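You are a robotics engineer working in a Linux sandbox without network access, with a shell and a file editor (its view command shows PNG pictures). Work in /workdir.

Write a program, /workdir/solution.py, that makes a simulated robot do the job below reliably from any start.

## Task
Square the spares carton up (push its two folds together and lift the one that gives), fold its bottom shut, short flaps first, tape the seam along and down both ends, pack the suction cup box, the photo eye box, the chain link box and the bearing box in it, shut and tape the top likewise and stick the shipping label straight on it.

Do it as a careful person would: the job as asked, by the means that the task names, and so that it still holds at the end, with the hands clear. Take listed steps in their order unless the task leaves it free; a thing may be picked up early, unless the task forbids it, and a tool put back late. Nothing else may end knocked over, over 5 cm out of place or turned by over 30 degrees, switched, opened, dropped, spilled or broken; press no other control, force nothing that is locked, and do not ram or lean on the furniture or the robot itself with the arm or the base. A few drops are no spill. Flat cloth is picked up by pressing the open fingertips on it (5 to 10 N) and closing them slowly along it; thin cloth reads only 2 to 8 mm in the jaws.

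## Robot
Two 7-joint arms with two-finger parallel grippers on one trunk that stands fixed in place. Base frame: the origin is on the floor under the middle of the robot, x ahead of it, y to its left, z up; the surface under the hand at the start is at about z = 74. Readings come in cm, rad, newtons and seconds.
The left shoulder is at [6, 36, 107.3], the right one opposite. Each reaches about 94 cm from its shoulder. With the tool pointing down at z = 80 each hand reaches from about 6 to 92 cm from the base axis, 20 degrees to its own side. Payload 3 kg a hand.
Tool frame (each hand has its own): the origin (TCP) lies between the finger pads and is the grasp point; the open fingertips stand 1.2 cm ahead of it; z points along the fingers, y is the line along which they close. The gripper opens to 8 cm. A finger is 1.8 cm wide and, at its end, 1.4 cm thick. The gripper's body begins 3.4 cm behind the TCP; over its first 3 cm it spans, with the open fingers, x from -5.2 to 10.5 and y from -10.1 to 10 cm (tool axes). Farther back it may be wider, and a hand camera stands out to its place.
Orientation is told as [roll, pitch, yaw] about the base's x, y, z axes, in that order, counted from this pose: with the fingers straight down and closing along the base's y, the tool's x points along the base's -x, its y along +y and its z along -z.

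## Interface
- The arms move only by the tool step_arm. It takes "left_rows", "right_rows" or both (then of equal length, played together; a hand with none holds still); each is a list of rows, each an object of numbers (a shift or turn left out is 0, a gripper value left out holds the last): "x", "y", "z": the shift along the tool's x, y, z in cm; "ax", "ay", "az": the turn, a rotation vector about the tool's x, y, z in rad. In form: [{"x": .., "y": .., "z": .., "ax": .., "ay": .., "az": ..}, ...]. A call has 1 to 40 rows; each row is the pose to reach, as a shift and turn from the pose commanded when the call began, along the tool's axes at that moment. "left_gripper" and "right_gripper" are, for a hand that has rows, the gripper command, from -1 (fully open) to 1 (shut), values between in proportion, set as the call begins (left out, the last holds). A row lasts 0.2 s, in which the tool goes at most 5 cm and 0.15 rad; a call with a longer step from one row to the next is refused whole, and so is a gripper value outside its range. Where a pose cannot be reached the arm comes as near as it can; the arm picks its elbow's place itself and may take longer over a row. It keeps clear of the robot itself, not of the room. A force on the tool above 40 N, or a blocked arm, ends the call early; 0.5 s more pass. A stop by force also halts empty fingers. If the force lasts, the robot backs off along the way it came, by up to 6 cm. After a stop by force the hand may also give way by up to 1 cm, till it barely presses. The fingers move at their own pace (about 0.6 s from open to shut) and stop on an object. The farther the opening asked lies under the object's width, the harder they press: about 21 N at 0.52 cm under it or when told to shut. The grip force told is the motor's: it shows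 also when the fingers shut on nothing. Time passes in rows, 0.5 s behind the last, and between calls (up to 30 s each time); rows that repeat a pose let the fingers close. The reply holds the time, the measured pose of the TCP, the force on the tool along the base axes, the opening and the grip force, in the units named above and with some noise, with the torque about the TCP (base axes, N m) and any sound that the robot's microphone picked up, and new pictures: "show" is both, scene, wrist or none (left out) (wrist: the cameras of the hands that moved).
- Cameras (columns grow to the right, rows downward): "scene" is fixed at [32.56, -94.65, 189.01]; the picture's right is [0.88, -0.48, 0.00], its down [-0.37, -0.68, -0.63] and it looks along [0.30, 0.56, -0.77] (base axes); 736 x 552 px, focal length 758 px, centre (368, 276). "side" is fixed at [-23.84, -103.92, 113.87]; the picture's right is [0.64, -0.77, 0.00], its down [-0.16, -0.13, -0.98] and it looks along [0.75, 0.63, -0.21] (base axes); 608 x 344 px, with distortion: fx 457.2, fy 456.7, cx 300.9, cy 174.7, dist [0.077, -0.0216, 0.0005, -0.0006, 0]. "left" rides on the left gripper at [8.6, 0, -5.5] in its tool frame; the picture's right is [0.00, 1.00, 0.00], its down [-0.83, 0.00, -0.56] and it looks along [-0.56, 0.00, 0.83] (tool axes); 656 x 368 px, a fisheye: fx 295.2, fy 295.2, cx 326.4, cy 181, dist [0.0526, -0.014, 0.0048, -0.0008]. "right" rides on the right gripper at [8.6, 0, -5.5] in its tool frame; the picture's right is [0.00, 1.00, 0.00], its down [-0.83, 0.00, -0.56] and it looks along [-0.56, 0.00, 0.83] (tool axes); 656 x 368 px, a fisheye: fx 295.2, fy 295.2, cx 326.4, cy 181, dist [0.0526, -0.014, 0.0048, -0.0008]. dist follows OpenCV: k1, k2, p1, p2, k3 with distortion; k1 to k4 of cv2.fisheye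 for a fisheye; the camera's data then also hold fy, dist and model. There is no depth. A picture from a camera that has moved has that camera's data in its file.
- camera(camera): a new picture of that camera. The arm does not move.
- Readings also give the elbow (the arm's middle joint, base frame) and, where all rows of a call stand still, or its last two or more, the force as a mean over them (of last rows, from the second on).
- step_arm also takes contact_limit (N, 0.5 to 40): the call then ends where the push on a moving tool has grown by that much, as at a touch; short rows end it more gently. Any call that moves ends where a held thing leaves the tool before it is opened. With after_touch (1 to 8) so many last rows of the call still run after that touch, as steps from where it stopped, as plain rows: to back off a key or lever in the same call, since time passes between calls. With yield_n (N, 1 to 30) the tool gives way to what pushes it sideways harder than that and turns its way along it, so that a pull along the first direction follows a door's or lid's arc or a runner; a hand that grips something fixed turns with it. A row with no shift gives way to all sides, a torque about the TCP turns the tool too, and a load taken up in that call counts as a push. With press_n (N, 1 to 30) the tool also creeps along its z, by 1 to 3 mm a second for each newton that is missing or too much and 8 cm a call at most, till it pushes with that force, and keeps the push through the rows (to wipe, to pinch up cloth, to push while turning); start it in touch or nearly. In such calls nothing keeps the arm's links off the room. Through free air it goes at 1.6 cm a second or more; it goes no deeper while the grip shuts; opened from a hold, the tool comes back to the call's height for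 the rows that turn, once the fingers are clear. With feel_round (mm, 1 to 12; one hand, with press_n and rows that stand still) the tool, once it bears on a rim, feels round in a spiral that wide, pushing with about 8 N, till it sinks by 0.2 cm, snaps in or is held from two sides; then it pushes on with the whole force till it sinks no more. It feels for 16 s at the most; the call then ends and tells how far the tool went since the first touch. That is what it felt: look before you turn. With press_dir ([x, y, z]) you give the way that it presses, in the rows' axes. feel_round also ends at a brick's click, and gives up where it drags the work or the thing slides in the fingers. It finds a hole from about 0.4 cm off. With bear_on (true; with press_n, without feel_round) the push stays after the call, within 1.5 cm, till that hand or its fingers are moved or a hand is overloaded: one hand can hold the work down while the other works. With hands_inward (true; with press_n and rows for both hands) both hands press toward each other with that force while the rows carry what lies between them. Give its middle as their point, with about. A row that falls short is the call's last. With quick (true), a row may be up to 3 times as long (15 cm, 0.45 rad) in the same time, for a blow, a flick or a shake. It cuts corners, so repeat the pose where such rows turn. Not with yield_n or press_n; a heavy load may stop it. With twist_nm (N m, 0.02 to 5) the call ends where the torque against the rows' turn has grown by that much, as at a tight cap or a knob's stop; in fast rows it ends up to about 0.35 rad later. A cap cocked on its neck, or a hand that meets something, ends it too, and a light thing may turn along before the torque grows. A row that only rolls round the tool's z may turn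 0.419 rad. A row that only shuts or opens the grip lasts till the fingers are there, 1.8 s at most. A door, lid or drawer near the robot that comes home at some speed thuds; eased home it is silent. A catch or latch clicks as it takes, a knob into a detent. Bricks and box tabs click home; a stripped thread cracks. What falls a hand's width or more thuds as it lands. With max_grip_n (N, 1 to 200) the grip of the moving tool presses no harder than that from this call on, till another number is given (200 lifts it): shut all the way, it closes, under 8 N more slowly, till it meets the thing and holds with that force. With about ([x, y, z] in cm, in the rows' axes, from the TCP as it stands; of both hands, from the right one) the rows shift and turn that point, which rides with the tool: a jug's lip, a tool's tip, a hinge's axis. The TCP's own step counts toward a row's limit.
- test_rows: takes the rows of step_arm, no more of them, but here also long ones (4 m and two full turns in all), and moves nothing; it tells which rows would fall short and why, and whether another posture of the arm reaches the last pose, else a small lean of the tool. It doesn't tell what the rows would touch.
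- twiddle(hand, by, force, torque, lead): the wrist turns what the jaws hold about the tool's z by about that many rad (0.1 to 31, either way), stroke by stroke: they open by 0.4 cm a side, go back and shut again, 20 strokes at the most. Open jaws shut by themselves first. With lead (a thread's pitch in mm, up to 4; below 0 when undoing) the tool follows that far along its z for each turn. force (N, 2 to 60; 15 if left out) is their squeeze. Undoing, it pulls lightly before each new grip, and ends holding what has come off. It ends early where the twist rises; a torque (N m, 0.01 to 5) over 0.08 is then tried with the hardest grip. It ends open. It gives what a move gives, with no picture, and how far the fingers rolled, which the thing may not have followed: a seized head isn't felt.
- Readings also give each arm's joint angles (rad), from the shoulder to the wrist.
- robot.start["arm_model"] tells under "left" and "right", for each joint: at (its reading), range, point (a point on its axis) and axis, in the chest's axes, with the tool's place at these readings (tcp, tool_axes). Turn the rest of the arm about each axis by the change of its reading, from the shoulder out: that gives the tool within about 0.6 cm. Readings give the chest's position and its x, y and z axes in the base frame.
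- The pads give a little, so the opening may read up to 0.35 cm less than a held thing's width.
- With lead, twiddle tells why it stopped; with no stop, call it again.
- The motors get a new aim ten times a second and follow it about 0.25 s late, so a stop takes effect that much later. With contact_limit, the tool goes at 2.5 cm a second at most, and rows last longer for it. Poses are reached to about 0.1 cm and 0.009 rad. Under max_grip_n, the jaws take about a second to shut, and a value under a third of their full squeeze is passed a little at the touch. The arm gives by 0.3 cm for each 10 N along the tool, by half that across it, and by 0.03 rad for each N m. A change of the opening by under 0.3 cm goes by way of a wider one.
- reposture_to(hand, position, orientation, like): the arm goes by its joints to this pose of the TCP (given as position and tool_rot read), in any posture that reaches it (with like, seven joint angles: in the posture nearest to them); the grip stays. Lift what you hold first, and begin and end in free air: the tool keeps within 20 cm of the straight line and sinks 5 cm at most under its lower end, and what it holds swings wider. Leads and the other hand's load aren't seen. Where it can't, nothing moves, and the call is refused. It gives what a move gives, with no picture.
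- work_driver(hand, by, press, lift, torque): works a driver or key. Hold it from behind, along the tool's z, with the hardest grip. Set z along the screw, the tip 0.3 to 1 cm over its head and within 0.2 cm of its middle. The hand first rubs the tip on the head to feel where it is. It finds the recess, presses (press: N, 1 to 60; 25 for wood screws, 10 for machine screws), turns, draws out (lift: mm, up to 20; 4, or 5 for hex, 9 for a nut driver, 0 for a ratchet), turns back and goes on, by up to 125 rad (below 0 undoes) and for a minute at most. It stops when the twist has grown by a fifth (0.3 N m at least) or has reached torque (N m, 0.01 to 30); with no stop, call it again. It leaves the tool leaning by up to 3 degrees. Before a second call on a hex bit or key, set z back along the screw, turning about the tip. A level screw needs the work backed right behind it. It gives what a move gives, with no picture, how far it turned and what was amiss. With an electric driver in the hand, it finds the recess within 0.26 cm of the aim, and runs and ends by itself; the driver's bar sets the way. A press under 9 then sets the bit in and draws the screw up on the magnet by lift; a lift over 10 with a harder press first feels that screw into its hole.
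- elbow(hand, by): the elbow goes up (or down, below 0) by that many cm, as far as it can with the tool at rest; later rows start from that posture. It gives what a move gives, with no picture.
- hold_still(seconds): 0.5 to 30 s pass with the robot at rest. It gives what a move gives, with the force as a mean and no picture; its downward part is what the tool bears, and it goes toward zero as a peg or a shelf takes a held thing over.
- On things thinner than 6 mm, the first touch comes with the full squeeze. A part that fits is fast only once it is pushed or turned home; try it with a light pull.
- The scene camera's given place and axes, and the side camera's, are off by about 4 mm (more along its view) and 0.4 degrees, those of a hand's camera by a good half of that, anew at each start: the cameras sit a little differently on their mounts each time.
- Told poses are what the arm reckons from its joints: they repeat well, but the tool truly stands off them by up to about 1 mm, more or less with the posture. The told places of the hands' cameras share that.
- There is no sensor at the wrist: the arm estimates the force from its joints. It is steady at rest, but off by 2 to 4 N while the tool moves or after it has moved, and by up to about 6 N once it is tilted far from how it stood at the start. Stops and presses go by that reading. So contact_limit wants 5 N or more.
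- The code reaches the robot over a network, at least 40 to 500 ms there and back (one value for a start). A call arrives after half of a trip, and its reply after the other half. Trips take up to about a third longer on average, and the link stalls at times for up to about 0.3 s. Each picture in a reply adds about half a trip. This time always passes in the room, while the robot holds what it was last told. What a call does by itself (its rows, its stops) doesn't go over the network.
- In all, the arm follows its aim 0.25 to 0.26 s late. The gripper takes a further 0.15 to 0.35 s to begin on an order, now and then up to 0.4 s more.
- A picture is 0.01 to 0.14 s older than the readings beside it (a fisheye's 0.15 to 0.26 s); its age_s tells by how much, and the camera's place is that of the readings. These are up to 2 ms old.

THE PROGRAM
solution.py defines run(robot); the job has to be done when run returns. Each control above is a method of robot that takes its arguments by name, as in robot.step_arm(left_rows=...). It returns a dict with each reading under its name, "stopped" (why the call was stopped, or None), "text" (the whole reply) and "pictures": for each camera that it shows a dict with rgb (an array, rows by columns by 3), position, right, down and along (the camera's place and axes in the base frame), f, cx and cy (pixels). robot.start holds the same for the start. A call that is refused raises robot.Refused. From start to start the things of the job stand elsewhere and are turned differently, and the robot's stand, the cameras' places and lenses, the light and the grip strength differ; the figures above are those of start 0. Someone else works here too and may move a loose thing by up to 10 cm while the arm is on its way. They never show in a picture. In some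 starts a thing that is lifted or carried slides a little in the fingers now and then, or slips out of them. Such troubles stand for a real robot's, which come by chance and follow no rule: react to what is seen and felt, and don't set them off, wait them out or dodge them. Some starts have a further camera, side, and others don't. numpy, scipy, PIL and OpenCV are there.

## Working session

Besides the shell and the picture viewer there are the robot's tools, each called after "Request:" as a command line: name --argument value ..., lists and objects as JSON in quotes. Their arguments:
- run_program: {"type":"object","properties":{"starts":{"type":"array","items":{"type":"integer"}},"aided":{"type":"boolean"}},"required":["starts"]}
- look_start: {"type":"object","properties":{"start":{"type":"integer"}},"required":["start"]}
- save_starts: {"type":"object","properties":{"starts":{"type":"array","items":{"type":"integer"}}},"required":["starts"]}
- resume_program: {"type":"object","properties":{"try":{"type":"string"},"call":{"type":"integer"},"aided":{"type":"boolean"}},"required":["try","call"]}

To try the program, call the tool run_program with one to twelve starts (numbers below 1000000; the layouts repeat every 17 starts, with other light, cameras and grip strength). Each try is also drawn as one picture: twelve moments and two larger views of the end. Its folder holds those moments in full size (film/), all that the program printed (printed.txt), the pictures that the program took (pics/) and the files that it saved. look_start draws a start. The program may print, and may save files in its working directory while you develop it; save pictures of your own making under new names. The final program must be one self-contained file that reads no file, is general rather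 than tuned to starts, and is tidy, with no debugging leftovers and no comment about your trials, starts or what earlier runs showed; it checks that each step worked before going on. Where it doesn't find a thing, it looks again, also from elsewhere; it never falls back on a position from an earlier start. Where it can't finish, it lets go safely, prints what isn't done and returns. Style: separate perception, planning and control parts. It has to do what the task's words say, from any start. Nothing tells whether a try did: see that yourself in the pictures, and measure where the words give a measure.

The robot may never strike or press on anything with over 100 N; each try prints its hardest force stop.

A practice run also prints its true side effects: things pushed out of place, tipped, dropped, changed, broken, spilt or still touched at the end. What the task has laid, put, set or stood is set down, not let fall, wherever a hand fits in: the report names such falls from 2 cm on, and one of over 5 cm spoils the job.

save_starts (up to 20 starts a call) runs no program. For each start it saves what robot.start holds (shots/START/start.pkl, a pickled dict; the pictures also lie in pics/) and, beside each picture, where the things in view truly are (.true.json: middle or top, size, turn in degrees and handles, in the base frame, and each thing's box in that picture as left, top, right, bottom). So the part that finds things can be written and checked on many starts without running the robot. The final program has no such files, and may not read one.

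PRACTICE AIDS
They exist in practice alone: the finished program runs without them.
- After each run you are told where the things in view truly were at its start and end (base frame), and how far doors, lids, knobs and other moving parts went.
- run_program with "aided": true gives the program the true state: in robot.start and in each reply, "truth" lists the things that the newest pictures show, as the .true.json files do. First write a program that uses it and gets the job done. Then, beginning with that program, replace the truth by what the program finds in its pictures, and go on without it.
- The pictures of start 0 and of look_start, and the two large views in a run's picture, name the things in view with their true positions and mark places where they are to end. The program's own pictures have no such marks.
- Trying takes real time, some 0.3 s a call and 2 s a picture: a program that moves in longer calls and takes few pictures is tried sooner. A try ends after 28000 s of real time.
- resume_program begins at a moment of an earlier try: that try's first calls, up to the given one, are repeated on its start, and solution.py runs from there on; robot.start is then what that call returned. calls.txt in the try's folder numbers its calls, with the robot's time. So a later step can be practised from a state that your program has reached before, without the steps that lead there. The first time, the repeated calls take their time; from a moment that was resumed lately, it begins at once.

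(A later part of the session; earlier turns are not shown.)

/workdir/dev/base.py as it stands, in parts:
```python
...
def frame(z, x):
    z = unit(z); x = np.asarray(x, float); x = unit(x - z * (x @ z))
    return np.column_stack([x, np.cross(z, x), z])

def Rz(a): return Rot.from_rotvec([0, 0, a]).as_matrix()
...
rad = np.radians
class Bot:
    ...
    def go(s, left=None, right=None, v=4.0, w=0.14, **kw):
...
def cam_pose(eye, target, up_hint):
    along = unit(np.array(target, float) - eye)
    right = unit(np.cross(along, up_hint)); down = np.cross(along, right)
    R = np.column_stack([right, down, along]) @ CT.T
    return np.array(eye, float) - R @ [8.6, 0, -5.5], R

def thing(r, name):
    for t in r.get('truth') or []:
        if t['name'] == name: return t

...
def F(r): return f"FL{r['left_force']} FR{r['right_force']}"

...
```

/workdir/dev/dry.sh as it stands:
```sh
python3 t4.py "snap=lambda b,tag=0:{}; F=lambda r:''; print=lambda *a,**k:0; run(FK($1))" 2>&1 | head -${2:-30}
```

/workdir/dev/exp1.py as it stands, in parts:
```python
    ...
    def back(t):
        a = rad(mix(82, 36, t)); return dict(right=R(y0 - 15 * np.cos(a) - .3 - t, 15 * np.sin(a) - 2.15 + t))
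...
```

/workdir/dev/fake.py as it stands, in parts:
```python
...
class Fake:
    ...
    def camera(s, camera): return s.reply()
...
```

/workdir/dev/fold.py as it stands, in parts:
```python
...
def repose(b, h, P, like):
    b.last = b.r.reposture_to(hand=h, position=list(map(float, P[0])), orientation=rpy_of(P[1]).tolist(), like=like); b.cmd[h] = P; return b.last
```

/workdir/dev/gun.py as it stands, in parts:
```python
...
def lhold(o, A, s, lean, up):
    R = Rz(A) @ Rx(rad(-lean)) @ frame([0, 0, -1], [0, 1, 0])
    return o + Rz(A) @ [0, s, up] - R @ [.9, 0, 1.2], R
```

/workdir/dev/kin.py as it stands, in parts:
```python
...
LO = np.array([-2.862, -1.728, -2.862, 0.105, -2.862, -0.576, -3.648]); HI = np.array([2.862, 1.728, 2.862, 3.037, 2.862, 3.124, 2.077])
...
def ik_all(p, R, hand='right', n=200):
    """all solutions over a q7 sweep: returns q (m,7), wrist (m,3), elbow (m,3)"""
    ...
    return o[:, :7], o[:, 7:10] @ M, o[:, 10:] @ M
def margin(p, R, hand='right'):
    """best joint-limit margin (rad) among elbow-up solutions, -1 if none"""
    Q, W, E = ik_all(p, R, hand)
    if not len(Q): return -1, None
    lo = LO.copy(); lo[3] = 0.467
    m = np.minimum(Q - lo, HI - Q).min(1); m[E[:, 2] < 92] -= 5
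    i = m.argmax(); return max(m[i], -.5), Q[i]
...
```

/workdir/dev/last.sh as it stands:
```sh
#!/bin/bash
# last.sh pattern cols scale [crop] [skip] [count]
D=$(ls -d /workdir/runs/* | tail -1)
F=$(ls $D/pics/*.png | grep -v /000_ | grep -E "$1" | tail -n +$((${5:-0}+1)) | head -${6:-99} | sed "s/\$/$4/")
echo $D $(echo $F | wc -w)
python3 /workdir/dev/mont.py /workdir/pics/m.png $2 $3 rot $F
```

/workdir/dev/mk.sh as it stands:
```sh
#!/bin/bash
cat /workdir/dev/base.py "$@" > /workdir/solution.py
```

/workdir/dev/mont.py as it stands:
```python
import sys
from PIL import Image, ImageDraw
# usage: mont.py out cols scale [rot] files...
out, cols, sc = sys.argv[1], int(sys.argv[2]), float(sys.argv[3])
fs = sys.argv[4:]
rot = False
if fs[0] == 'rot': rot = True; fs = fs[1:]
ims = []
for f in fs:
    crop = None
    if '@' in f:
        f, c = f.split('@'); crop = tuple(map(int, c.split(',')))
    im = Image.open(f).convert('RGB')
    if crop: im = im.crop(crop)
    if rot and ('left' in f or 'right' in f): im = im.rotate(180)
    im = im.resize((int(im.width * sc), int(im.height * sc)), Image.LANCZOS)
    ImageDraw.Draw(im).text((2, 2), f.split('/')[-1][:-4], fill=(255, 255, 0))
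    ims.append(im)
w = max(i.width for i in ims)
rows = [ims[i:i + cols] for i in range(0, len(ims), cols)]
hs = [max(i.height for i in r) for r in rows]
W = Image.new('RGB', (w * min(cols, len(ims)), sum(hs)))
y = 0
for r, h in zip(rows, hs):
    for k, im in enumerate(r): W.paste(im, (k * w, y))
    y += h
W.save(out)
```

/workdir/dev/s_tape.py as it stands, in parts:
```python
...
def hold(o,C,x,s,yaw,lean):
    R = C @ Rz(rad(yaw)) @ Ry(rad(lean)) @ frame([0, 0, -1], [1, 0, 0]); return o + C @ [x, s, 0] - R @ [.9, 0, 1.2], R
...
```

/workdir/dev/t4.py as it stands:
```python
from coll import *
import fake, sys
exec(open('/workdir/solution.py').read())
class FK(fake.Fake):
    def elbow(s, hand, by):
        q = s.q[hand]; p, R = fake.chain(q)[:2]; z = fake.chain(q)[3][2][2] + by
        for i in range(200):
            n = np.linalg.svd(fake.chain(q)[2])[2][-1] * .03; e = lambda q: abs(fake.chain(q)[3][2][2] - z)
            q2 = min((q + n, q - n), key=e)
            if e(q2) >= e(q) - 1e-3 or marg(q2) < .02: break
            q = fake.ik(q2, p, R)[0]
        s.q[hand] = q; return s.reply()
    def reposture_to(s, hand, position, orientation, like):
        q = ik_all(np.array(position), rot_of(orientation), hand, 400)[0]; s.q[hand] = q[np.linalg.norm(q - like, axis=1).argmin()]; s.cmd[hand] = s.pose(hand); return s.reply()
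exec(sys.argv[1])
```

```bash
cd /workdir/dev
python3 - <<'E'
s=open('kin.py').read()
s=s[s.index('LO ='):s.index('def margin')]
s+='''
def bestq(h, P, more=()):
    q, W, E = ik_all(P[0], P[1], h); lo = LO.copy(); lo[3] = .467
    m = np.minimum(np.minimum(q - lo, HI - q).min(1), .7) - .1 * abs(q[:, 2]) - 5 * (E[:, 2] < 100) - 5 * (q[:, 1] < -.5); return q[m.argmax()].tolist()
def jump(b, h, P): return repose(b, h, P, bestq(h, P))
'''
open('ik.py','w').write(s)
E
cat > t6.py <<'E'
from base import *
exec(open('ik.py').read())
def G(D, tau, k=1): return D @ frame([np.cos(rad(tau)), 0, -np.sin(rad(tau))], [0, k, 0])
import json,glob
def mg(h,p,R):
    q,W,E=ik_all(p,R,h); lo=LO.copy(); lo[3]=.467
    if not len(q): return -1
    return (np.minimum(q-lo,HI-q).min(1)-5*(E[:,2]<100)).max()
import pickle
for st in range(17):
    T=pickle.load(open(glob.glob(f'/workdir/runs/03[01]_start{st}/survey.pkl')[0],'rb'))[1]; t=T['shipping label']
    D=Rz(rad(t['yaw']+90)); p=np.array(t['centre'])-5*D[:,0]
    print(st,t['centre'][:2],t['yaw']+90,' '.join(f"{h[0]}{k:+d} {mg(h,p,G(D,33,k)):.2f}/{mg(h,p-13*D[:,0]+[0,0,4],G(D,33,k)):.2f}" for h in ('left','right') for k in (1,-1)))
o=np.array([66.5,-15.6,86.5])
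for h,az in (('left',300),('right',120)):
    D=Rz(rad(az)); print(h,[round(mg(h,o-5*D[:,0],G(D,48,k)),2) for k in (1,-1)])
E
python3 t6.py
```

```text
0 [89.0, 1.3] -13.0 l+1 0.53/0.39 l-1 0.53/0.39 r+1 0.45/0.87 r-1 0.45/0.86
1 [85.3, 0.4] -8.0 l+1 0.67/0.54 l-1 0.67/0.54 r+1 0.64/1.01 r-1 0.64/1.02
2 [90.8, -9.4] 2.0 l+1 -1.00/0.79 l-1 -1.00/0.80 r+1 0.60/0.55 r-1 0.60/0.55
3 [83.6, -5.0] -6.0 l+1 0.65/0.83 l-1 0.65/0.82 r+1 0.78/0.98 r-1 0.78/0.98
4 [87.0, 3.6] -2.0 l+1 0.67/0.70 l-1 0.67/0.70 r+1 0.53/0.98 r-1 0.55/0.98
5 [87.0, 3.7] 22.0 l+1 0.59/0.91 l-1 0.59/0.90 r+1 0.47/0.29 r-1 0.47/0.29
6 [85.9, -7.2] -10.0 l+1 0.52/0.74 l-1 0.52/0.74 r+1 0.74/1.04 r-1 0.74/1.03
7 [86.5, -9.0] 0.0 l+1 0.42/0.91 l-1 0.42/0.92 r+1 0.74/0.59 r-1 0.74/0.59
8 [86.5, -4.0] 0.0 l+1 0.55/0.99 l-1 0.56/0.99 r+1 0.69/0.78 r-1 0.69/0.78
9 [89.0, 14.4] 3.0 l+1 0.71/0.57 l-1 0.71/0.57 r+1 -1.00/0.77 r-1 -1.00/0.79
10 [89.5, 3.2] -27.0 l+1 0.42/0.29 l-1 0.51/0.30 r+1 -1.00/0.59 r-1 -1.00/0.59
11 [88.7, 12.9] -25.0 l+1 0.41/0.28 l-1 0.53/0.32 r+1 -1.00/-1.00 r-1 -1.00/-1.00
12 [88.7, 11.7] -17.0 l+1 0.40/0.20 l-1 0.40/0.20 r+1 -1.00/0.56 r-1 -1.00/0.55
13 [87.2, 1.8] 13.0 l+1 0.59/0.97 l-1 0.60/0.95 r+1 0.56/0.44 r-1 0.56/0.44
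14 [77.9, -5.8] -4.0 l+1 0.79/0.92 l-1 0.79/0.92 r+1 0.87/0.86 r-1 0.87/0.86
15 [86.5, -9.0] 0.0 l+1 0.42/0.91 l-1 0.42/0.92 r+1 0.74/0.59 r-1 0.74/0.59
16 [89.5, 8.7] -31.0 l+1 0.39/0.35 l-1 0.63/0.44 r+1 -1.00/-1.00 r-1 -1.00/-1.00
left [np.float64(0.68), np.float64(0.91)]
right [np.float64(0.97), np.float64(0.39)]
```

```bash
cd /workdir/dev; cat > e.py <<'E'
def run(robot):
    b = Bot(robot); A = rad(30); C = Rz(A); o = np.array([66.56, -15.64, 84.5])
    jump(b, 'left', cam_pose(o + C @ [0, 24, 12], o + C @ [0, 8, -1], [0, 0, -1])); b.hold('left', 2, show='wrist')
    L = np.array([88.7, 12.9, 81.5]); D = Rz(rad(-25)); d = D[:, 0]; tau = 33
    def G(D, tau, k=-1): return D @ frame([np.cos(rad(tau)), 0, -np.sin(rad(tau))], [0, k, 0])
    R = G(D, tau); p = L - d * 5.0 + [0, 0, .3]
    jump(b, 'left', (p - 8 * d + [0, 0, 16], R)); b.go(left=(p - 4 * d, R), v=2, left_gripper=.5); b.hold('left', 2, show='wrist'); b.go(left=(p, R), v=.5); r = b.hold('left', 2, show='wrist'); print(F(r), thing(r, 'shipping label'))
    r = b.hold('left', 4, left_gripper=1, show='wrist'); print(F(r), r['left_finger_gap'], thing(r, 'shipping label'))
    for k, z in ((3, .5), (7, 1), (12, 3), (12, 12)):
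        b.go(left=(p - k * d + [0, 0, z], R), v=.5); r = b.hold('left', 2, show='wrist'); t = thing(r, 'shipping label'); print(F(r), r['left_finger_gap'], t and (t['centre'], t['yaw'], t['tilt']))
    robot.camera(camera='scene')
E
bash mk.sh fold.py gun.py ik.py e.py; bash dry.sh "[-.2,.2,0,2,0,1,0.],[-.3,.3,0,1.8,0,1,-1.5]"
```

```text
/workdir/dev/fake.py:23: RuntimeWarning: divide by zero encountered in scalar divide
  q = np.clip(q + d * min(1, .2 / np.abs(d).max()), lo, hi)
```

Request:
resume_program --try "044_start11" --call 341 --aided true

```text
start 11: the program ran to its end; ended at 755 s after 17 calls; force stops 0; side effects: spares label is still touched; picture: runs/045_start11/film.png
truly, at the start (base frame, cm): spares carton middle [65.8, -13.3, 74.2], turned -81.0 degrees; suction cup box middle [63.2, 10.0, 75.8], turned 8.0 degrees; spares carton inside top [61.4, -14.0, 81.8], turned -81.0 degrees; photo eye box middle [76.2, 8.7, 75.5], turned 68.0 degrees; chain link box middle [61.4, 20.9, 75.3], turned 42.0 degrees; bearing box middle [90.1, -10.8, 75.7], turned 54.0 degrees; shipping label middle [88.7, 12.9, 81.5], turned -115.0 degrees; spares carton back bottom flap middle [59.4, -29.5, 75.1], turned to 0.0 degrees (shut 90.0, open 0.0); spares carton right bottom flap middle [60.3, -32.9, 74.4], turned to -0.0 degrees (shut 90.0, open 0.0); spares carton back wall middle [68.1, -28.1, 75.1], turned to 178.0 degrees (shut 90.0, open 0.0); spares carton right wall middle [68.7, -31.5, 74.4], turned to 2.0 degrees (shut 90.0, open 0.0); spares carton front bottom flap middle [57.0, -14.6, 74.2], turned to 0.0 degrees (shut 90.0, open 0.0); spares carton back top flap middle [76.9, -26.7, 75.1], turned to 0.0 degrees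 (shut 90.0, open 0.0); spares carton right top flap middle [77.1, -30.2, 74.4], turned to -0.0 degrees (shut 90.0, open 0.0); spares carton left bottom flap middle [56.9, -11.1, 74.8], turned to 0.0 degrees (shut 90.0, open 0.0); spares carton left wall middle [65.2, -9.8, 74.8], turned to 2.0 degrees (shut 90.0, open 0.0)
truly, at the end (base frame, cm): spares carton middle [73.2, -11.8, 79.2], turned -60.0 degrees; suction cup box middle [63.1, 12.6, 75.8], turned 5.0 degrees; spares carton inside top [66.6, -15.7, 74.8], turned -60.0 degrees; bearing box middle [90.1, -10.8, 75.7], turned 54.0 degrees; shipping label middle [77.5, 18.2, 97.0], turned -114.0 degrees; label feeder middle [91.0, 11.8, 77.7], turned -115.0 degrees; red tape gun middle [89.5, -63.1, 76.7], turned 40.0 degrees; spares carton front top flap middle [69.9, -13.7, 84.3], turned to 90.3 degrees (shut 90.0, open 0.0); spares carton right wall middle [72.1, -25.4, 79.2], turned to 89.8 degrees (shut 90.0, open 0.0); spares carton back top flap middle [63.2, -17.6, 84.3], turned to 90.3 degrees (shut 90.0, open 0.0); spares carton right top flap middle [70.2, -22.1, 83.9], turned to 90.0 degrees (shut 90.0, open 0.0); spares carton back wall middle [59.9, -19.5, 79.2], turned to 90.2 degrees (shut 90.0, open 0.0)
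truly, parts that move: spares carton back bottom flap turns from 90 (shut) to 0 (open) degrees: 0 at the start, 0 to 0 on the way, 0 at the end; spares carton right bottom flap turns from 90 (shut) to 0 (open) degrees: -0 at the start, -0 to -0 on the way, -0 at the end; spares carton back wall turns from 90 (shut) to 0 (open) degrees: 178 at the start, 90.2 to 178 on the way, 90.2 at the end; spares carton right wall turns from 90 (shut) to 0 (open) degrees: 2 at the start, 2 to 89.8 on the way, 89.8 at the end; spares carton front bottom flap turns from 90 (shut) to 0 (open) degrees: 0 at the start, 0 to 0 on the way, 0 at the end; spares carton back top flap turns from 90 (shut) to 0 (open) degrees: 0 at the start, 0 to 90.3 on the way, 90.3 at the end; spares carton right top flap turns from 90 (shut) to 0 (open) degrees: -0 at the start, -0 to 90 on the way, 90 at the end; spares carton left bottom flap turns from 90 (shut) to 0 (open) degrees: 0 at the start, 0 to 0 on the way, 0 at the end
FL[-0.4, 1.3, -1.5] FR[-0.2, 1.3, -2.4] {'name': 'shipping label', 'centre': [88.7, 12.9, 81.5], 'size': [7.6, 11.4, 0.0], 'yaw': -115.0, 'tilt': 0, 'foot_top_z': [81.4, 81.6]}
FL[-3.1, -0.9, 13.1] FR[0.4, 0.9, -2.6] 0.29 {'name': 'shipping label', 'centre': [88.8, 12.8, 82.3], 'size': [7.6, 11.4, 0.0], 'yaw': -115.0, 'tilt': 0, 'foot_top_z': [81.5, 83.0]}
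FL[1.0, -0.8, 0.0] FR[0.7, 1.1, -2.2] 0.0 ([86.2, 14.1, 82.8], -115.0, 32)
FL[1.6, 0.2, -1.1] FR[0.6, 0.6, -2.0] 0.0 ([83.0, 15.6, 82.1], -115.0, 2)
FL[2.3, 0.7, -1.7] FR[0.2, -0.2, -2.0] 0.36 ([77.5, 18.1, 88.0], -115.0, 37)
FL[0.9, 1.5, -2.6] FR[0.0, 0.0, -1.6] 0.34 ([77.5, 18.2, 97.0], -114.0, 37)
```

```bash
cd /workdir; bash dev/last.sh "left|scene" 3 0.8
```

```text
/workdir/runs/045_start11 9
```

View /workdir/pics/m.png

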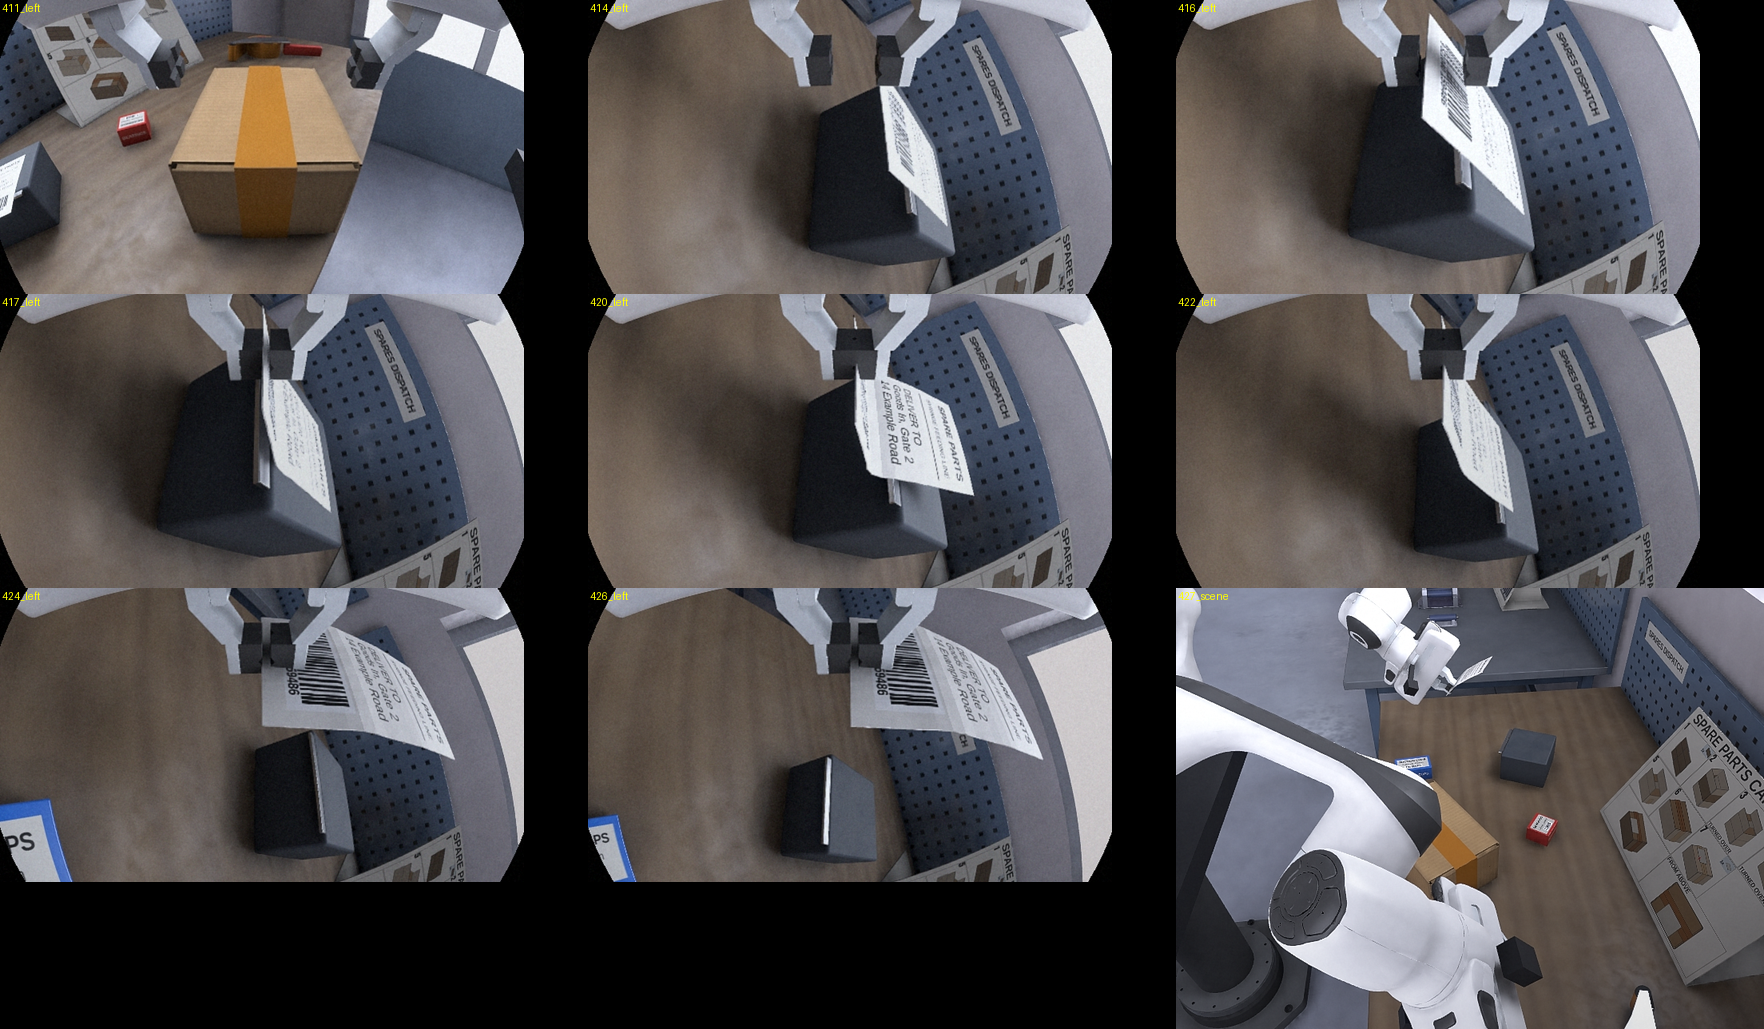

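```bash
cd /workdir/dev
sed -n '342,350p' ../runs/045_start11/calls.txt | tr '\n' ';'; cat > e.py <<'E'
def run(robot):
    b = Bot(robot); A = rad(30); C = Rz(A); o = np.array([66.56, -15.64, 84.5])
    L = np.array([88.7, 12.9, 81.5]); D = Rz(rad(-25)); d = D[:, 0]; tau = 33
    def G(D, tau, k=-1): return D @ frame([np.cos(rad(tau)), 0, -np.sin(rad(tau))], [0, k, 0])
    def rep(cam='left'):
        r = b.hold('left', 2); t = thing(robot.camera(camera=cam), 'shipping label'); print(F(r), r['left_finger_gap'], t and (t['centre'], t['yaw'], t['tilt'], t['foot_top_z'], (C.T @ (t['centre'] - o)).round(1)))
    R = G(D, 33); p = L - d * 5.4 + [0, 0, .5]
    b.go(left=(p, R), v=.5); R = G(D, 27); p = L - d * 5.1 + [0, 0, 1.15]; b.go(left=(p, R), v=.3); rep()
    b.hold('left', 4, left_gripper=1); rep()
    for k, z in ((1, 1.5), (5, 4), (10, 14)):
        b.go(left=(p - k * d + [0, 0, z], R), v=.5); rep()
    D2 = C @ Rz(rad(-90)); P = lambda s, z, tau: (o + C @ [3.3, s, z], G(D2, tau))
    b.go(left=P(5, 12, 35), v=3); rep('scene')
    b.go(left=P(4.6, 8, 40), v=1); rep()
    b.go(left=P(4.6, 5, 45), v=.5); rep()
    b.go(left=P(4.6, 2.3, 47), v=.5); rep()
E
bash mk.sh fold.py gun.py ik.py e.py
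```

```text
342 725.9 s reposture_to;343 726.9 s step_arm;344 730.3 s reposture_to;345 732.7 s step_arm;346 733.7 s step_arm;347 735.9 s step_arm;348 736.9 s step_arm;349 738.8 s step_arm;350 740.8 s step_arm;
```

Request:
resume_program --try "045_start11" --call 346 --aided true

```text
start 11: the program ran to its end; ended at 766 s after 28 calls; force stops 0; side effects: spares label is still touched; picture: runs/046_start11/film.png
truly, at the start (base frame, cm): spares carton middle [65.8, -13.3, 74.2], turned -81.0 degrees; suction cup box middle [63.2, 10.0, 75.8], turned 8.0 degrees; spares carton inside top [61.4, -14.0, 81.8], turned -81.0 degrees; photo eye box middle [76.2, 8.7, 75.5], turned 68.0 degrees; chain link box middle [61.4, 20.9, 75.3], turned 42.0 degrees; bearing box middle [90.1, -10.8, 75.7], turned 54.0 degrees; shipping label middle [88.7, 12.9, 81.5], turned -115.0 degrees; spares carton back bottom flap middle [59.4, -29.5, 75.1], turned to 0.0 degrees (shut 90.0, open 0.0); spares carton right bottom flap middle [60.3, -32.9, 74.4], turned to -0.0 degrees (shut 90.0, open 0.0); spares carton back wall middle [68.1, -28.1, 75.1], turned to 178.0 degrees (shut 90.0, open 0.0); spares carton right wall middle [68.7, -31.5, 74.4], turned to 2.0 degrees (shut 90.0, open 0.0); spares carton front bottom flap middle [57.0, -14.6, 74.2], turned to 0.0 degrees (shut 90.0, open 0.0); spares carton back top flap middle [76.9, -26.7, 75.1], turned to 0.0 degrees (shut 90.0, open 0.0); spares carton right top flap middle [77.1, -30.2, 74.4], turned to -0.0 degrees (shut 90.0, open 0.0); spares carton left bottom flap middle [56.9, -11.1, 74.8], turned to 0.0 degrees (shut 90.0, open 0.0); spares carton left wall middle [65.2, -9.8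, 74.8], turned to 2.0 degrees (shut 90.0, open 0.0)
truly, at the end (base frame, cm): spares carton middle [73.3, -11.8, 79.2], turned -60.0 degrees; suction cup box middle [63.1, 12.6, 75.8], turned 5.0 degrees; bearing box middle [90.1, -10.8, 75.7], turned 54.0 degrees; shipping label middle [69.5, -14.2, 85.9], turned -150.0 degrees; spares carton left top flap middle [62.9, -9.3, 83.9], turned to 90.0 degrees (shut 90.0, open 0.0); spares carton front top flap middle [69.9, -13.7, 84.3], turned to 90.3 degrees (shut 90.0, open 0.0); spares carton back top flap middle [63.3, -17.6, 84.3], turned to 90.2 degrees (shut 90.0, open 0.0); spares carton left wall middle [61.0, -6.0, 79.2], turned to 89.8 degrees (shut 90.0, open 0.0); spares carton right top flap middle [70.3, -22.1, 83.9], turned to 90.0 degrees (shut 90.0, open 0.0); spares carton back wall middle [59.9, -19.5, 79.2], turned to 90.2 degrees (shut 90.0, open 0.0); spares carton right bottom flap middle [70.3, -22.1, 74.5], turned to 89.7 degrees (shut 90.0, open 0.0); spares carton right wall middle [72.2, -25.4, 79.2], turned to 89.8 degrees (shut 90.0, open 0.0); red tape gun middle [89.5, -63.1, 76.7], turned 40.0 degrees; label feeder middle [91.0, 11.8, 77.7], turned -115.0 degrees
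truly, parts that move: spares carton back bottom flap turns from 90 (shut) to 0 (open) degrees: 0 at the start, 0 to 0 on the way, 0 at the end; spares carton right bottom flap turns from 90 (shut) to 0 (open) degrees: -0 at the start, -0 to 89.7 on the way, 89.7 at the end; spares carton back wall turns from 90 (shut) to 0 (open) degrees: 178 at the start, 90.2 to 178 on the way, 90.2 at the end; spares carton right wall turns from 90 (shut) to 0 (open) degrees: 2 at the start, 2 to 89.8 on the way, 89.8 at the end; spares carton front bottom flap turns from 90 (shut) to 0 (open) degrees: 0 at the start, 0 to 0 on the way, 0 at the end; spares carton back top flap turns from 90 (shut) to 0 (open) degrees: 0 at the start, 0 to 90.3 on the way, 90.2 at the end; spares carton right top flap turns from 90 (shut) to 0 (open) degrees: -0 at the start, -0 to 90 on the way, 90 at the end; spares carton left bottom flap turns from 90 (shut) to 0 (open) degrees: 0 at the start, 0 to 0 on the way, 0 at the end
FL[1.3, -0.8, -1.1] FR[-0.3, 0.3, -2.9] 2.0 ([88.7, 12.9, 81.7], -115.0, 0, [81.5, 81.9], array([33.4, 13.6, -2.8]))
FL[2.7, -1.2, 2.3] FR[0.1, 0.5, -2.6] 0.05 ([88.8, 12.8, 82.4], -115.0, 0, [81.5, 83.2], array([33.5, 13.5, -2.1]))
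FL[0.1, 0.9, -2.3] FR[-0.2, 0.9, -2.8] 0.05 ([87.8, 13.3, 82.9], -115.0, 14, [81.5, 84.4], array([32.9, 14.4, -1.6]))
FL[3.1, 1.0, -1.7] FR[-0.1, 0.2, -2.7] 0.05 ([83.7, 15.2, 84.2], -115.0, 30, [81.5, 86.9], array([30.3, 18.1, -0.3]))
FL[1.4, 1.7, -2.8] FR[0.1, 0.2, -1.3] 0.05 ([78.7, 17.5, 93.4], -115.0, 40, [90.0, 96.8], array([27.1, 22.6,  8.9]))
FL[1.0, 1.7, -2.6] FR[-0.2, -0.4, -1.2] 0.05 ([68.7, -12.9, 92.8], -150.0, 47, [88.8, 96.7], array([3.2, 1.3, 8.3]))
FL[0.5, 0.6, -2.3] FR[-0.6, 0.3, -2.2] 0.05 ([68.9, -13.1, 88.6], -150.0, 49, [84.5, 92.8], array([3.3, 1. , 4.1]))
FL[0.7, 1.0, -1.6] FR[-0.6, 0.0, -2.4] 0.05 ([69.4, -14.0, 87.1], -150.0, 27, [84.4, 89.7], array([3.3, 0. , 2.6]))
FL[0.6, 2.2, 3.3] FR[-0.5, 1.2, -2.1] 0.05 ([69.5, -14.2, 85.9], -150.0, 0, [84.5, 87.3], array([ 3.3, -0.2,  1.4]))
```

```bash
cd /workdir; bash dev/last.sh "left|scene" 3 0.7
```

```text
/workdir/runs/046_start11 10
```

View /workdir/pics/m.png

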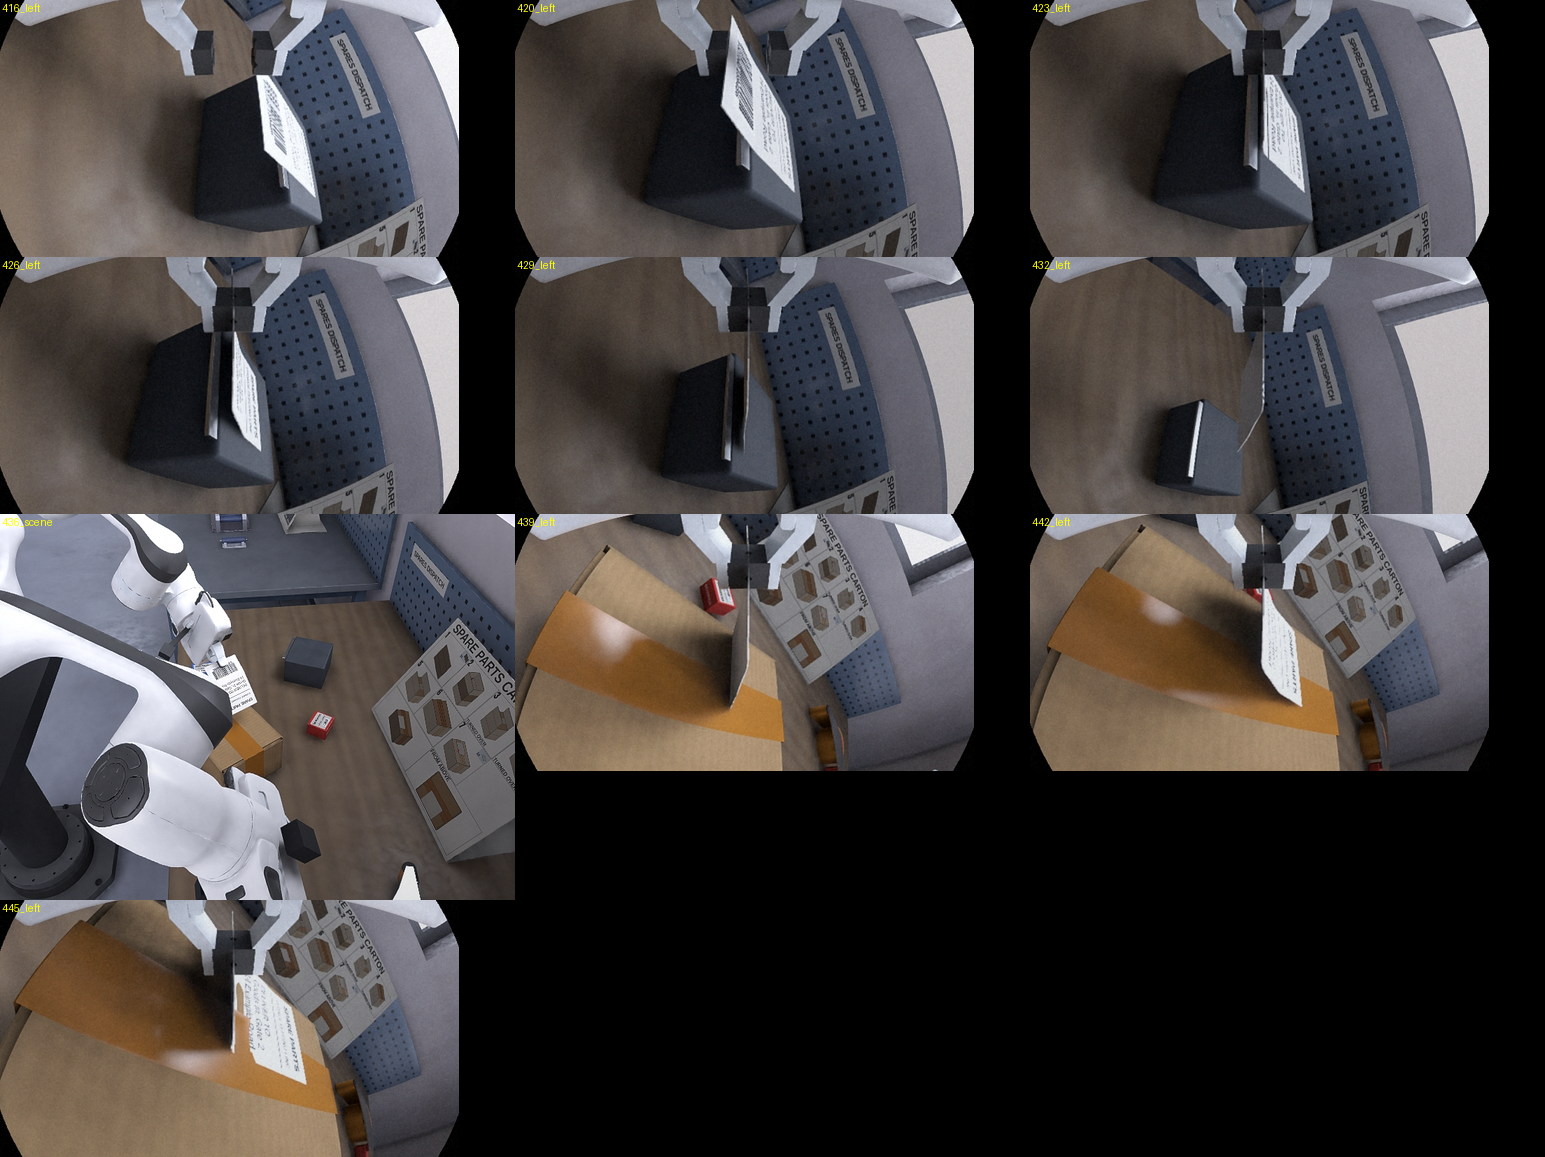

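```bash
cd /workdir/dev
tail -2 ../runs/046_start11/calls.txt; cat > e.py <<'E'
def run(robot):
    b = Bot(robot); A = rad(30); C = Rz(A); o = np.array([66.56, -15.64, 84.5])
    def G(D, tau, k=-1): return D @ frame([np.cos(rad(tau)), 0, -np.sin(rad(tau))], [0, k, 0])
    def rep(cam='left'):
        r = b.hold('left', 2); t = thing(robot.camera(camera=cam), 'shipping label'); print(F(r), r['left_finger_gap'], t and (t['centre'], t['yaw'], t['tilt'], t['foot_top_z'], (C.T @ (t['centre'] - o)).round(1), list(t)))
    D2 = C @ Rz(rad(-90)); P = lambda s, z, tau: (o + C @ [3.3, s, z], G(D2, tau))
    b.go(left=P(4.8, 2.6, 47), left_gripper=.7); b.hold('left', 2); rep()
    b.go(left=P(6.5, 2.6, 47), v=.3); rep()
    b.go(left=P(9, 2.8, 47), v=.3); rep()
    b.go(left=P(12, 10, 47), v=1); rep()
    N = C[:, 0]; o2 = o + 3.3 * N
    jump(b, 'left', lhold(o2, A, -5, 15, 8)); b.hold('left', 2, left_gripper=-.05)
    b.go(left=lhold(o2, A, -5, 15, -.4), v=1); rep()
    b.go(left=lhold(o2, A, 5, 15, -.4), v=.7); rep()
    b.go(left=lhold(o2, A, 5, 15, 12), v=2); rep()
E
bash mk.sh fold.py gun.py ik.py e.py
```

```text
373 766.0 s step_arm
374 766.1 s camera
```

Request:
resume_program --try "046_start11" --call 373 --aided true

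```text
start 11: the program crashed; ended at 779 s after 13 calls; force stops 0; side effects: none; picture: runs/047_start11/film.png
truly, at the start (base frame, cm): spares carton middle [65.8, -13.3, 74.2], turned -81.0 degrees; suction cup box middle [63.2, 10.0, 75.8], turned 8.0 degrees; spares carton inside top [61.4, -14.0, 81.8], turned -81.0 degrees; photo eye box middle [76.2, 8.7, 75.5], turned 68.0 degrees; chain link box middle [61.4, 20.9, 75.3], turned 42.0 degrees; bearing box middle [90.1, -10.8, 75.7], turned 54.0 degrees; shipping label middle [88.7, 12.9, 81.5], turned -115.0 degrees; spares carton back bottom flap middle [59.4, -29.5, 75.1], turned to 0.0 degrees (shut 90.0, open 0.0); spares carton right bottom flap middle [60.3, -32.9, 74.4], turned to -0.0 degrees (shut 90.0, open 0.0); spares carton back wall middle [68.1, -28.1, 75.1], turned to 178.0 degrees (shut 90.0, open 0.0); spares carton right wall middle [68.7, -31.5, 74.4], turned to 2.0 degrees (shut 90.0, open 0.0); spares carton front bottom flap middle [57.0, -14.6, 74.2], turned to 0.0 degrees (shut 90.0, open 0.0); spares carton back top flap middle [76.9, -26.7, 75.1], turned to 0.0 degrees (shut 90.0, open 0.0); spares carton right top flap middle [77.1, -30.2, 74.4], turned to -0.0 degrees (shut 90.0, open 0.0); spares carton left bottom flap middle [56.9, -11.1, 74.8], turned to 0.0 degrees (shut 90.0, open 0.0); spares carton left wall middle [65.2, -9.8, 74.8], turned to 2.0 degrees (shut 90.0, open 0.0)
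truly, at the end (base frame, cm): spares carton middle [73.2, -11.7, 79.2], turned -60.0 degrees; suction cup box middle [63.1, 12.6, 75.8], turned 5.0 degrees; bearing box middle [90.1, -10.8, 75.7], turned 54.0 degrees; shipping label middle [69.2, -13.6, 84.5], turned -150.0 degrees; spares carton left top flap middle [62.9, -9.2, 83.9], turned to 89.9 degrees (shut 90.0, open 0.0); spares carton left wall middle [61.0, -5.8, 79.2], turned to 89.8 degrees (shut 90.0, open 0.0); spares carton front top flap middle [69.9, -13.6, 84.3], turned to 90.2 degrees (shut 90.0, open 0.0); spares carton back top flap middle [63.2, -17.5, 84.3], turned to 90.2 degrees (shut 90.0, open 0.0); spares carton right top flap middle [70.2, -21.9, 83.9], turned to 89.9 degrees (shut 90.0, open 0.0); spares carton back wall middle [59.9, -19.4, 79.2], turned to 90.2 degrees (shut 90.0, open 0.0); spares carton right wall middle [72.1, -25.3, 79.2], turned to 89.8 degrees (shut 90.0, open 0.0); red tape gun middle [89.5, -63.1, 76.7], turned 40.0 degrees; label feeder middle [91.0, 11.8, 77.7], turned -115.0 degrees
truly, parts that move: spares carton back bottom flap turns from 90 (shut) to 0 (open) degrees: 0 at the start, 0 to 0 on the way, 0 at the end; spares carton right bottom flap turns from 90 (shut) to 0 (open) degrees: -0 at the start, -0 to -0 on the way, -0 at the end; spares carton back wall turns from 90 (shut) to 0 (open) degrees: 178 at the start, 90.2 to 178 on the way, 90.2 at the end; spares carton right wall turns from 90 (shut) to 0 (open) degrees: 2 at the start, 2 to 89.8 on the way, 89.8 at the end; spares carton front bottom flap turns from 90 (shut) to 0 (open) degrees: 0 at the start, 0 to 0 on the way, 0 at the end; spares carton back top flap turns from 90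 (shut) to 0 (open) degrees: 0 at the start, 0 to 90.3 on the way, 90.2 at the end; spares carton right top flap turns from 90 (shut) to 0 (open) degrees: -0 at the start, -0 to 90 on the way, 89.9 at the end; spares carton left bottom flap turns from 90 (shut) to 0 (open) degrees: 0 at the start, 0 to 0 on the way, 0 at the end
FL[1.0, 0.4, -2.6] FR[-0.8, 1.1, -2.0] 1.25 ([69.3, -13.8, 85.7], -150.0, 13, [84.5, 87.0], array([3.3, 0.2, 1.2]), ['name', 'centre', 'size', 'yaw', 'tilt', 'foot_top_z'])
FL[2.8, -0.1, -2.8] FR[-1.4, 1.0, -2.1] 1.25 ([69.2, -13.6, 84.5], -150.0, 0, [84.5, 84.5], array([3.3, 0.4, 0. ]), ['name', 'centre', 'size', 'yaw', 'tilt', 'foot_top_z'])
FL[1.4, 0.1, -0.3] FR[-1.3, 1.2, -1.4] 1.25 ([69.2, -13.6, 84.5], -150.0, 0, [84.5, 84.5], array([3.3, 0.4, 0. ]), ['name', 'centre', 'size', 'yaw', 'tilt', 'foot_top_z'])
FL[1.1, 1.1, -2.8] FR[0.0, 1.6, -1.9] 1.25 ([69.2, -13.6, 84.5], -150.0, 0, [84.5, 84.5], array([3.3, 0.4, 0. ]), ['name', 'centre', 'size', 'yaw', 'tilt', 'foot_top_z'])
Traceback (most recent call last):
  File "solution.py", line 310, in run
    jump(b, 'left', lhold(o2, A, -5, 15, 8)); b.hold('left', 2, left_gripper=-.05)
    ~~~~^^^^^^^^^^^^^^^^^^^^^^^^^^^^^^^^^^^^
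  File "solution.py", line 298, in jump
    def jump(b, h, P): return repose(b, h, P, bestq(h, P))
                                              ~~~~~^^^^^^
  File "solution.py", line 297, in bestq
    m = np.minimum(np.minimum(q - lo, HI - q).min(1), .7) - .1 * abs(q[:, 2]) - 5 * (E[:, 2] < 100) - 5 * (q[:, 1] < -.5); return q[m.argmax()].tolist()
                                                                                                                                    ~~~~~~~~^^
ValueError: attempt to get argmax of an empty sequence
```

```bash
cd /workdir; bash dev/last.sh "left|scene" 4 0.6
```

```text
/workdir/runs/047_start11 4
```

View /workdir/pics/m.png

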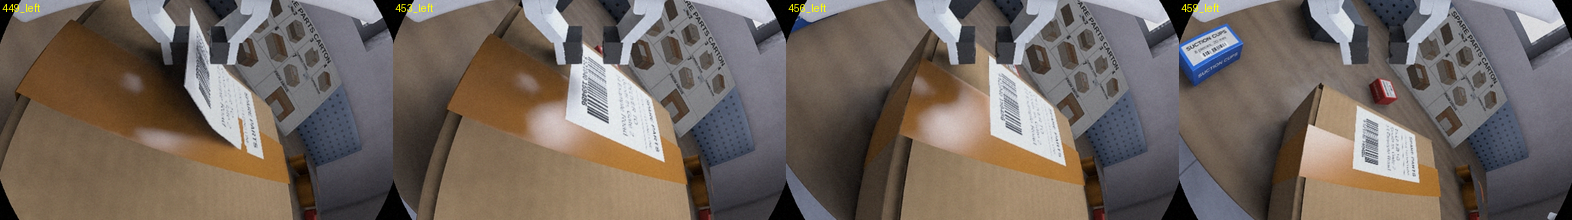

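```bash
cd /workdir/dev
cat survey.py; cat t5.py; python3 -c "import cv2,scipy,numpy;print(cv2.__version__,scipy.__version__,numpy.__version__,hasattr(cv2,'SIFT_create'))"
```

```text
def run(robot):
    b = Bot(robot); out = []; T = {}
    def pic(c):
        r = robot.camera(camera=c); out.append((c, r['pictures'][c]))
        for t in r['truth']: T[t['name']] = t
    def view(y): return cam_pose(np.array([55., y, 120]), [55 + 46 * np.tan(rad(25)), y, 74], [-1, 0, 0])
    b.go(left=view(16), right=view(-58)); b.hold('both', 1); pic('left'); pic('right'); pic('scene')
    b.go(right=view(-22)); b.hold('right', 1); pic('right')
    g = [t for n, t in T.items() if 'gun' in n]
    if g:
        c = np.array(g[0]['centre']); l = np.array(T['shipping label']['centre'])
        b.go(right=cam_pose(c + [-14, 0, 28], c + [6, 0, 0], [-1, 0, 0]), left=cam_pose(l + [-18, 6, 20], l + [3, 0, 0], [-1, 0, 0])); b.hold('both', 1); pic('right'); pic('left')
    r = b.hold('both', 4, left_gripper=1, right_gripper=1); print('GRIP', r['left_grasp_force'], r['right_grasp_force'])
    pickle.dump((out, T), open('survey.pkl', 'wb'))
from base import *
import glob
fs=sorted(glob.glob('/workdir/runs/03[01]_*/survey.pkl'),key=lambda f:int(f.split('start')[1].split('/')[0]))
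ims=[]
for f in fs:
    P,T=pickle.load(open(f,'rb')); k=.4
    o=[ortho(P[i][1],[112,52,74],[0,-k,0],[-k,0,0],345,160) for i in (0,3,1)]
    im=np.hstack([o[0][:,:135],o[1][:,135:235],o[2][:,235:]]).copy(); cv2.putText(im,f.split('start')[1].split('/')[0],(2,14),0,.5,(255,255,0)); ims.append(im)
ims+=[ims[0]*0]*3
cv2.imwrite('../pics/m.png',np.vstack([np.hstack(ims[i:i+4]) for i in range(0,20,4)])[...,::-1])
import json
for t in json.load(open('/workdir/shots/0/pics/000_scene.true.json'))['things']:
    if 'flap' not in t['name'] and 'wall' not in t['name']: print(t)
print(json.load(open('/workdir/shots/0/pics/000_scene.true.json')).keys())
4.12.0 1.16.1 2.3.5 True
```

```bash
cd /workdir/dev; python3 t5.py >/dev/null; python3 - <<'E'
import pickle
P,T=pickle.load(open('/workdir/runs/030_start0/survey.pkl','rb'))
print({k:v for k,v in P[0][1].items() if k!='rgb'})
s=pickle.load(open('/workdir/shots/3/start.pkl','rb')); print([k for k in s], s['chest position'], s['arm_model']['left'].keys() if isinstance(s['arm_model']['left'],dict) else '')
print([ (pickle.load(open(f'/workdir/shots/{i}/start.pkl','rb'))['chest position']) for i in range(0,17,4)])
E
```

```text
{'position': array([ 55.03,  16.03, 120.  ]), 'right': array([-0.0019,  1.    , -0.001 ]), 'down': array([0.9058, 0.0021, 0.4237]), 'along': array([ 4.237e-01, -2.000e-04, -9.058e-01]), 'f': 295.2, 'cx': 326.4, 'cy': 181.0, 'fy': 295.2, 'dist': array([ 0.0526, -0.014 ,  0.0048, -0.0008]), 'model': 'fisheye', 'age_s': 0.174}
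['stopped', 'text', 'clock', 'left_position', 'left_tool_rot', 'left_force', 'left_moment', 'left_finger_gap', 'left_grasp_force', 'left_joint angles', 'left_elbow', 'right_position', 'right_tool_rot', 'right_force', 'right_moment', 'right_finger_gap', 'right_grasp_force', 'right_joint angles', 'right_elbow', 'chest position', 'chest axes', 'pictures', 'arm_model'] [-0.02, -0.01, 107.3] dict_keys(['at', 'range', 'point', 'axis', 'slides', 'tcp', 'tool_axes'])
[[-0.01, 0.01, 107.31], [0.01, 0.01, 107.27], [-0.0, -0.01, 107.29], [-0.02, -0.01, 107.29], [-0.01, 0.01, 107.3]]
```

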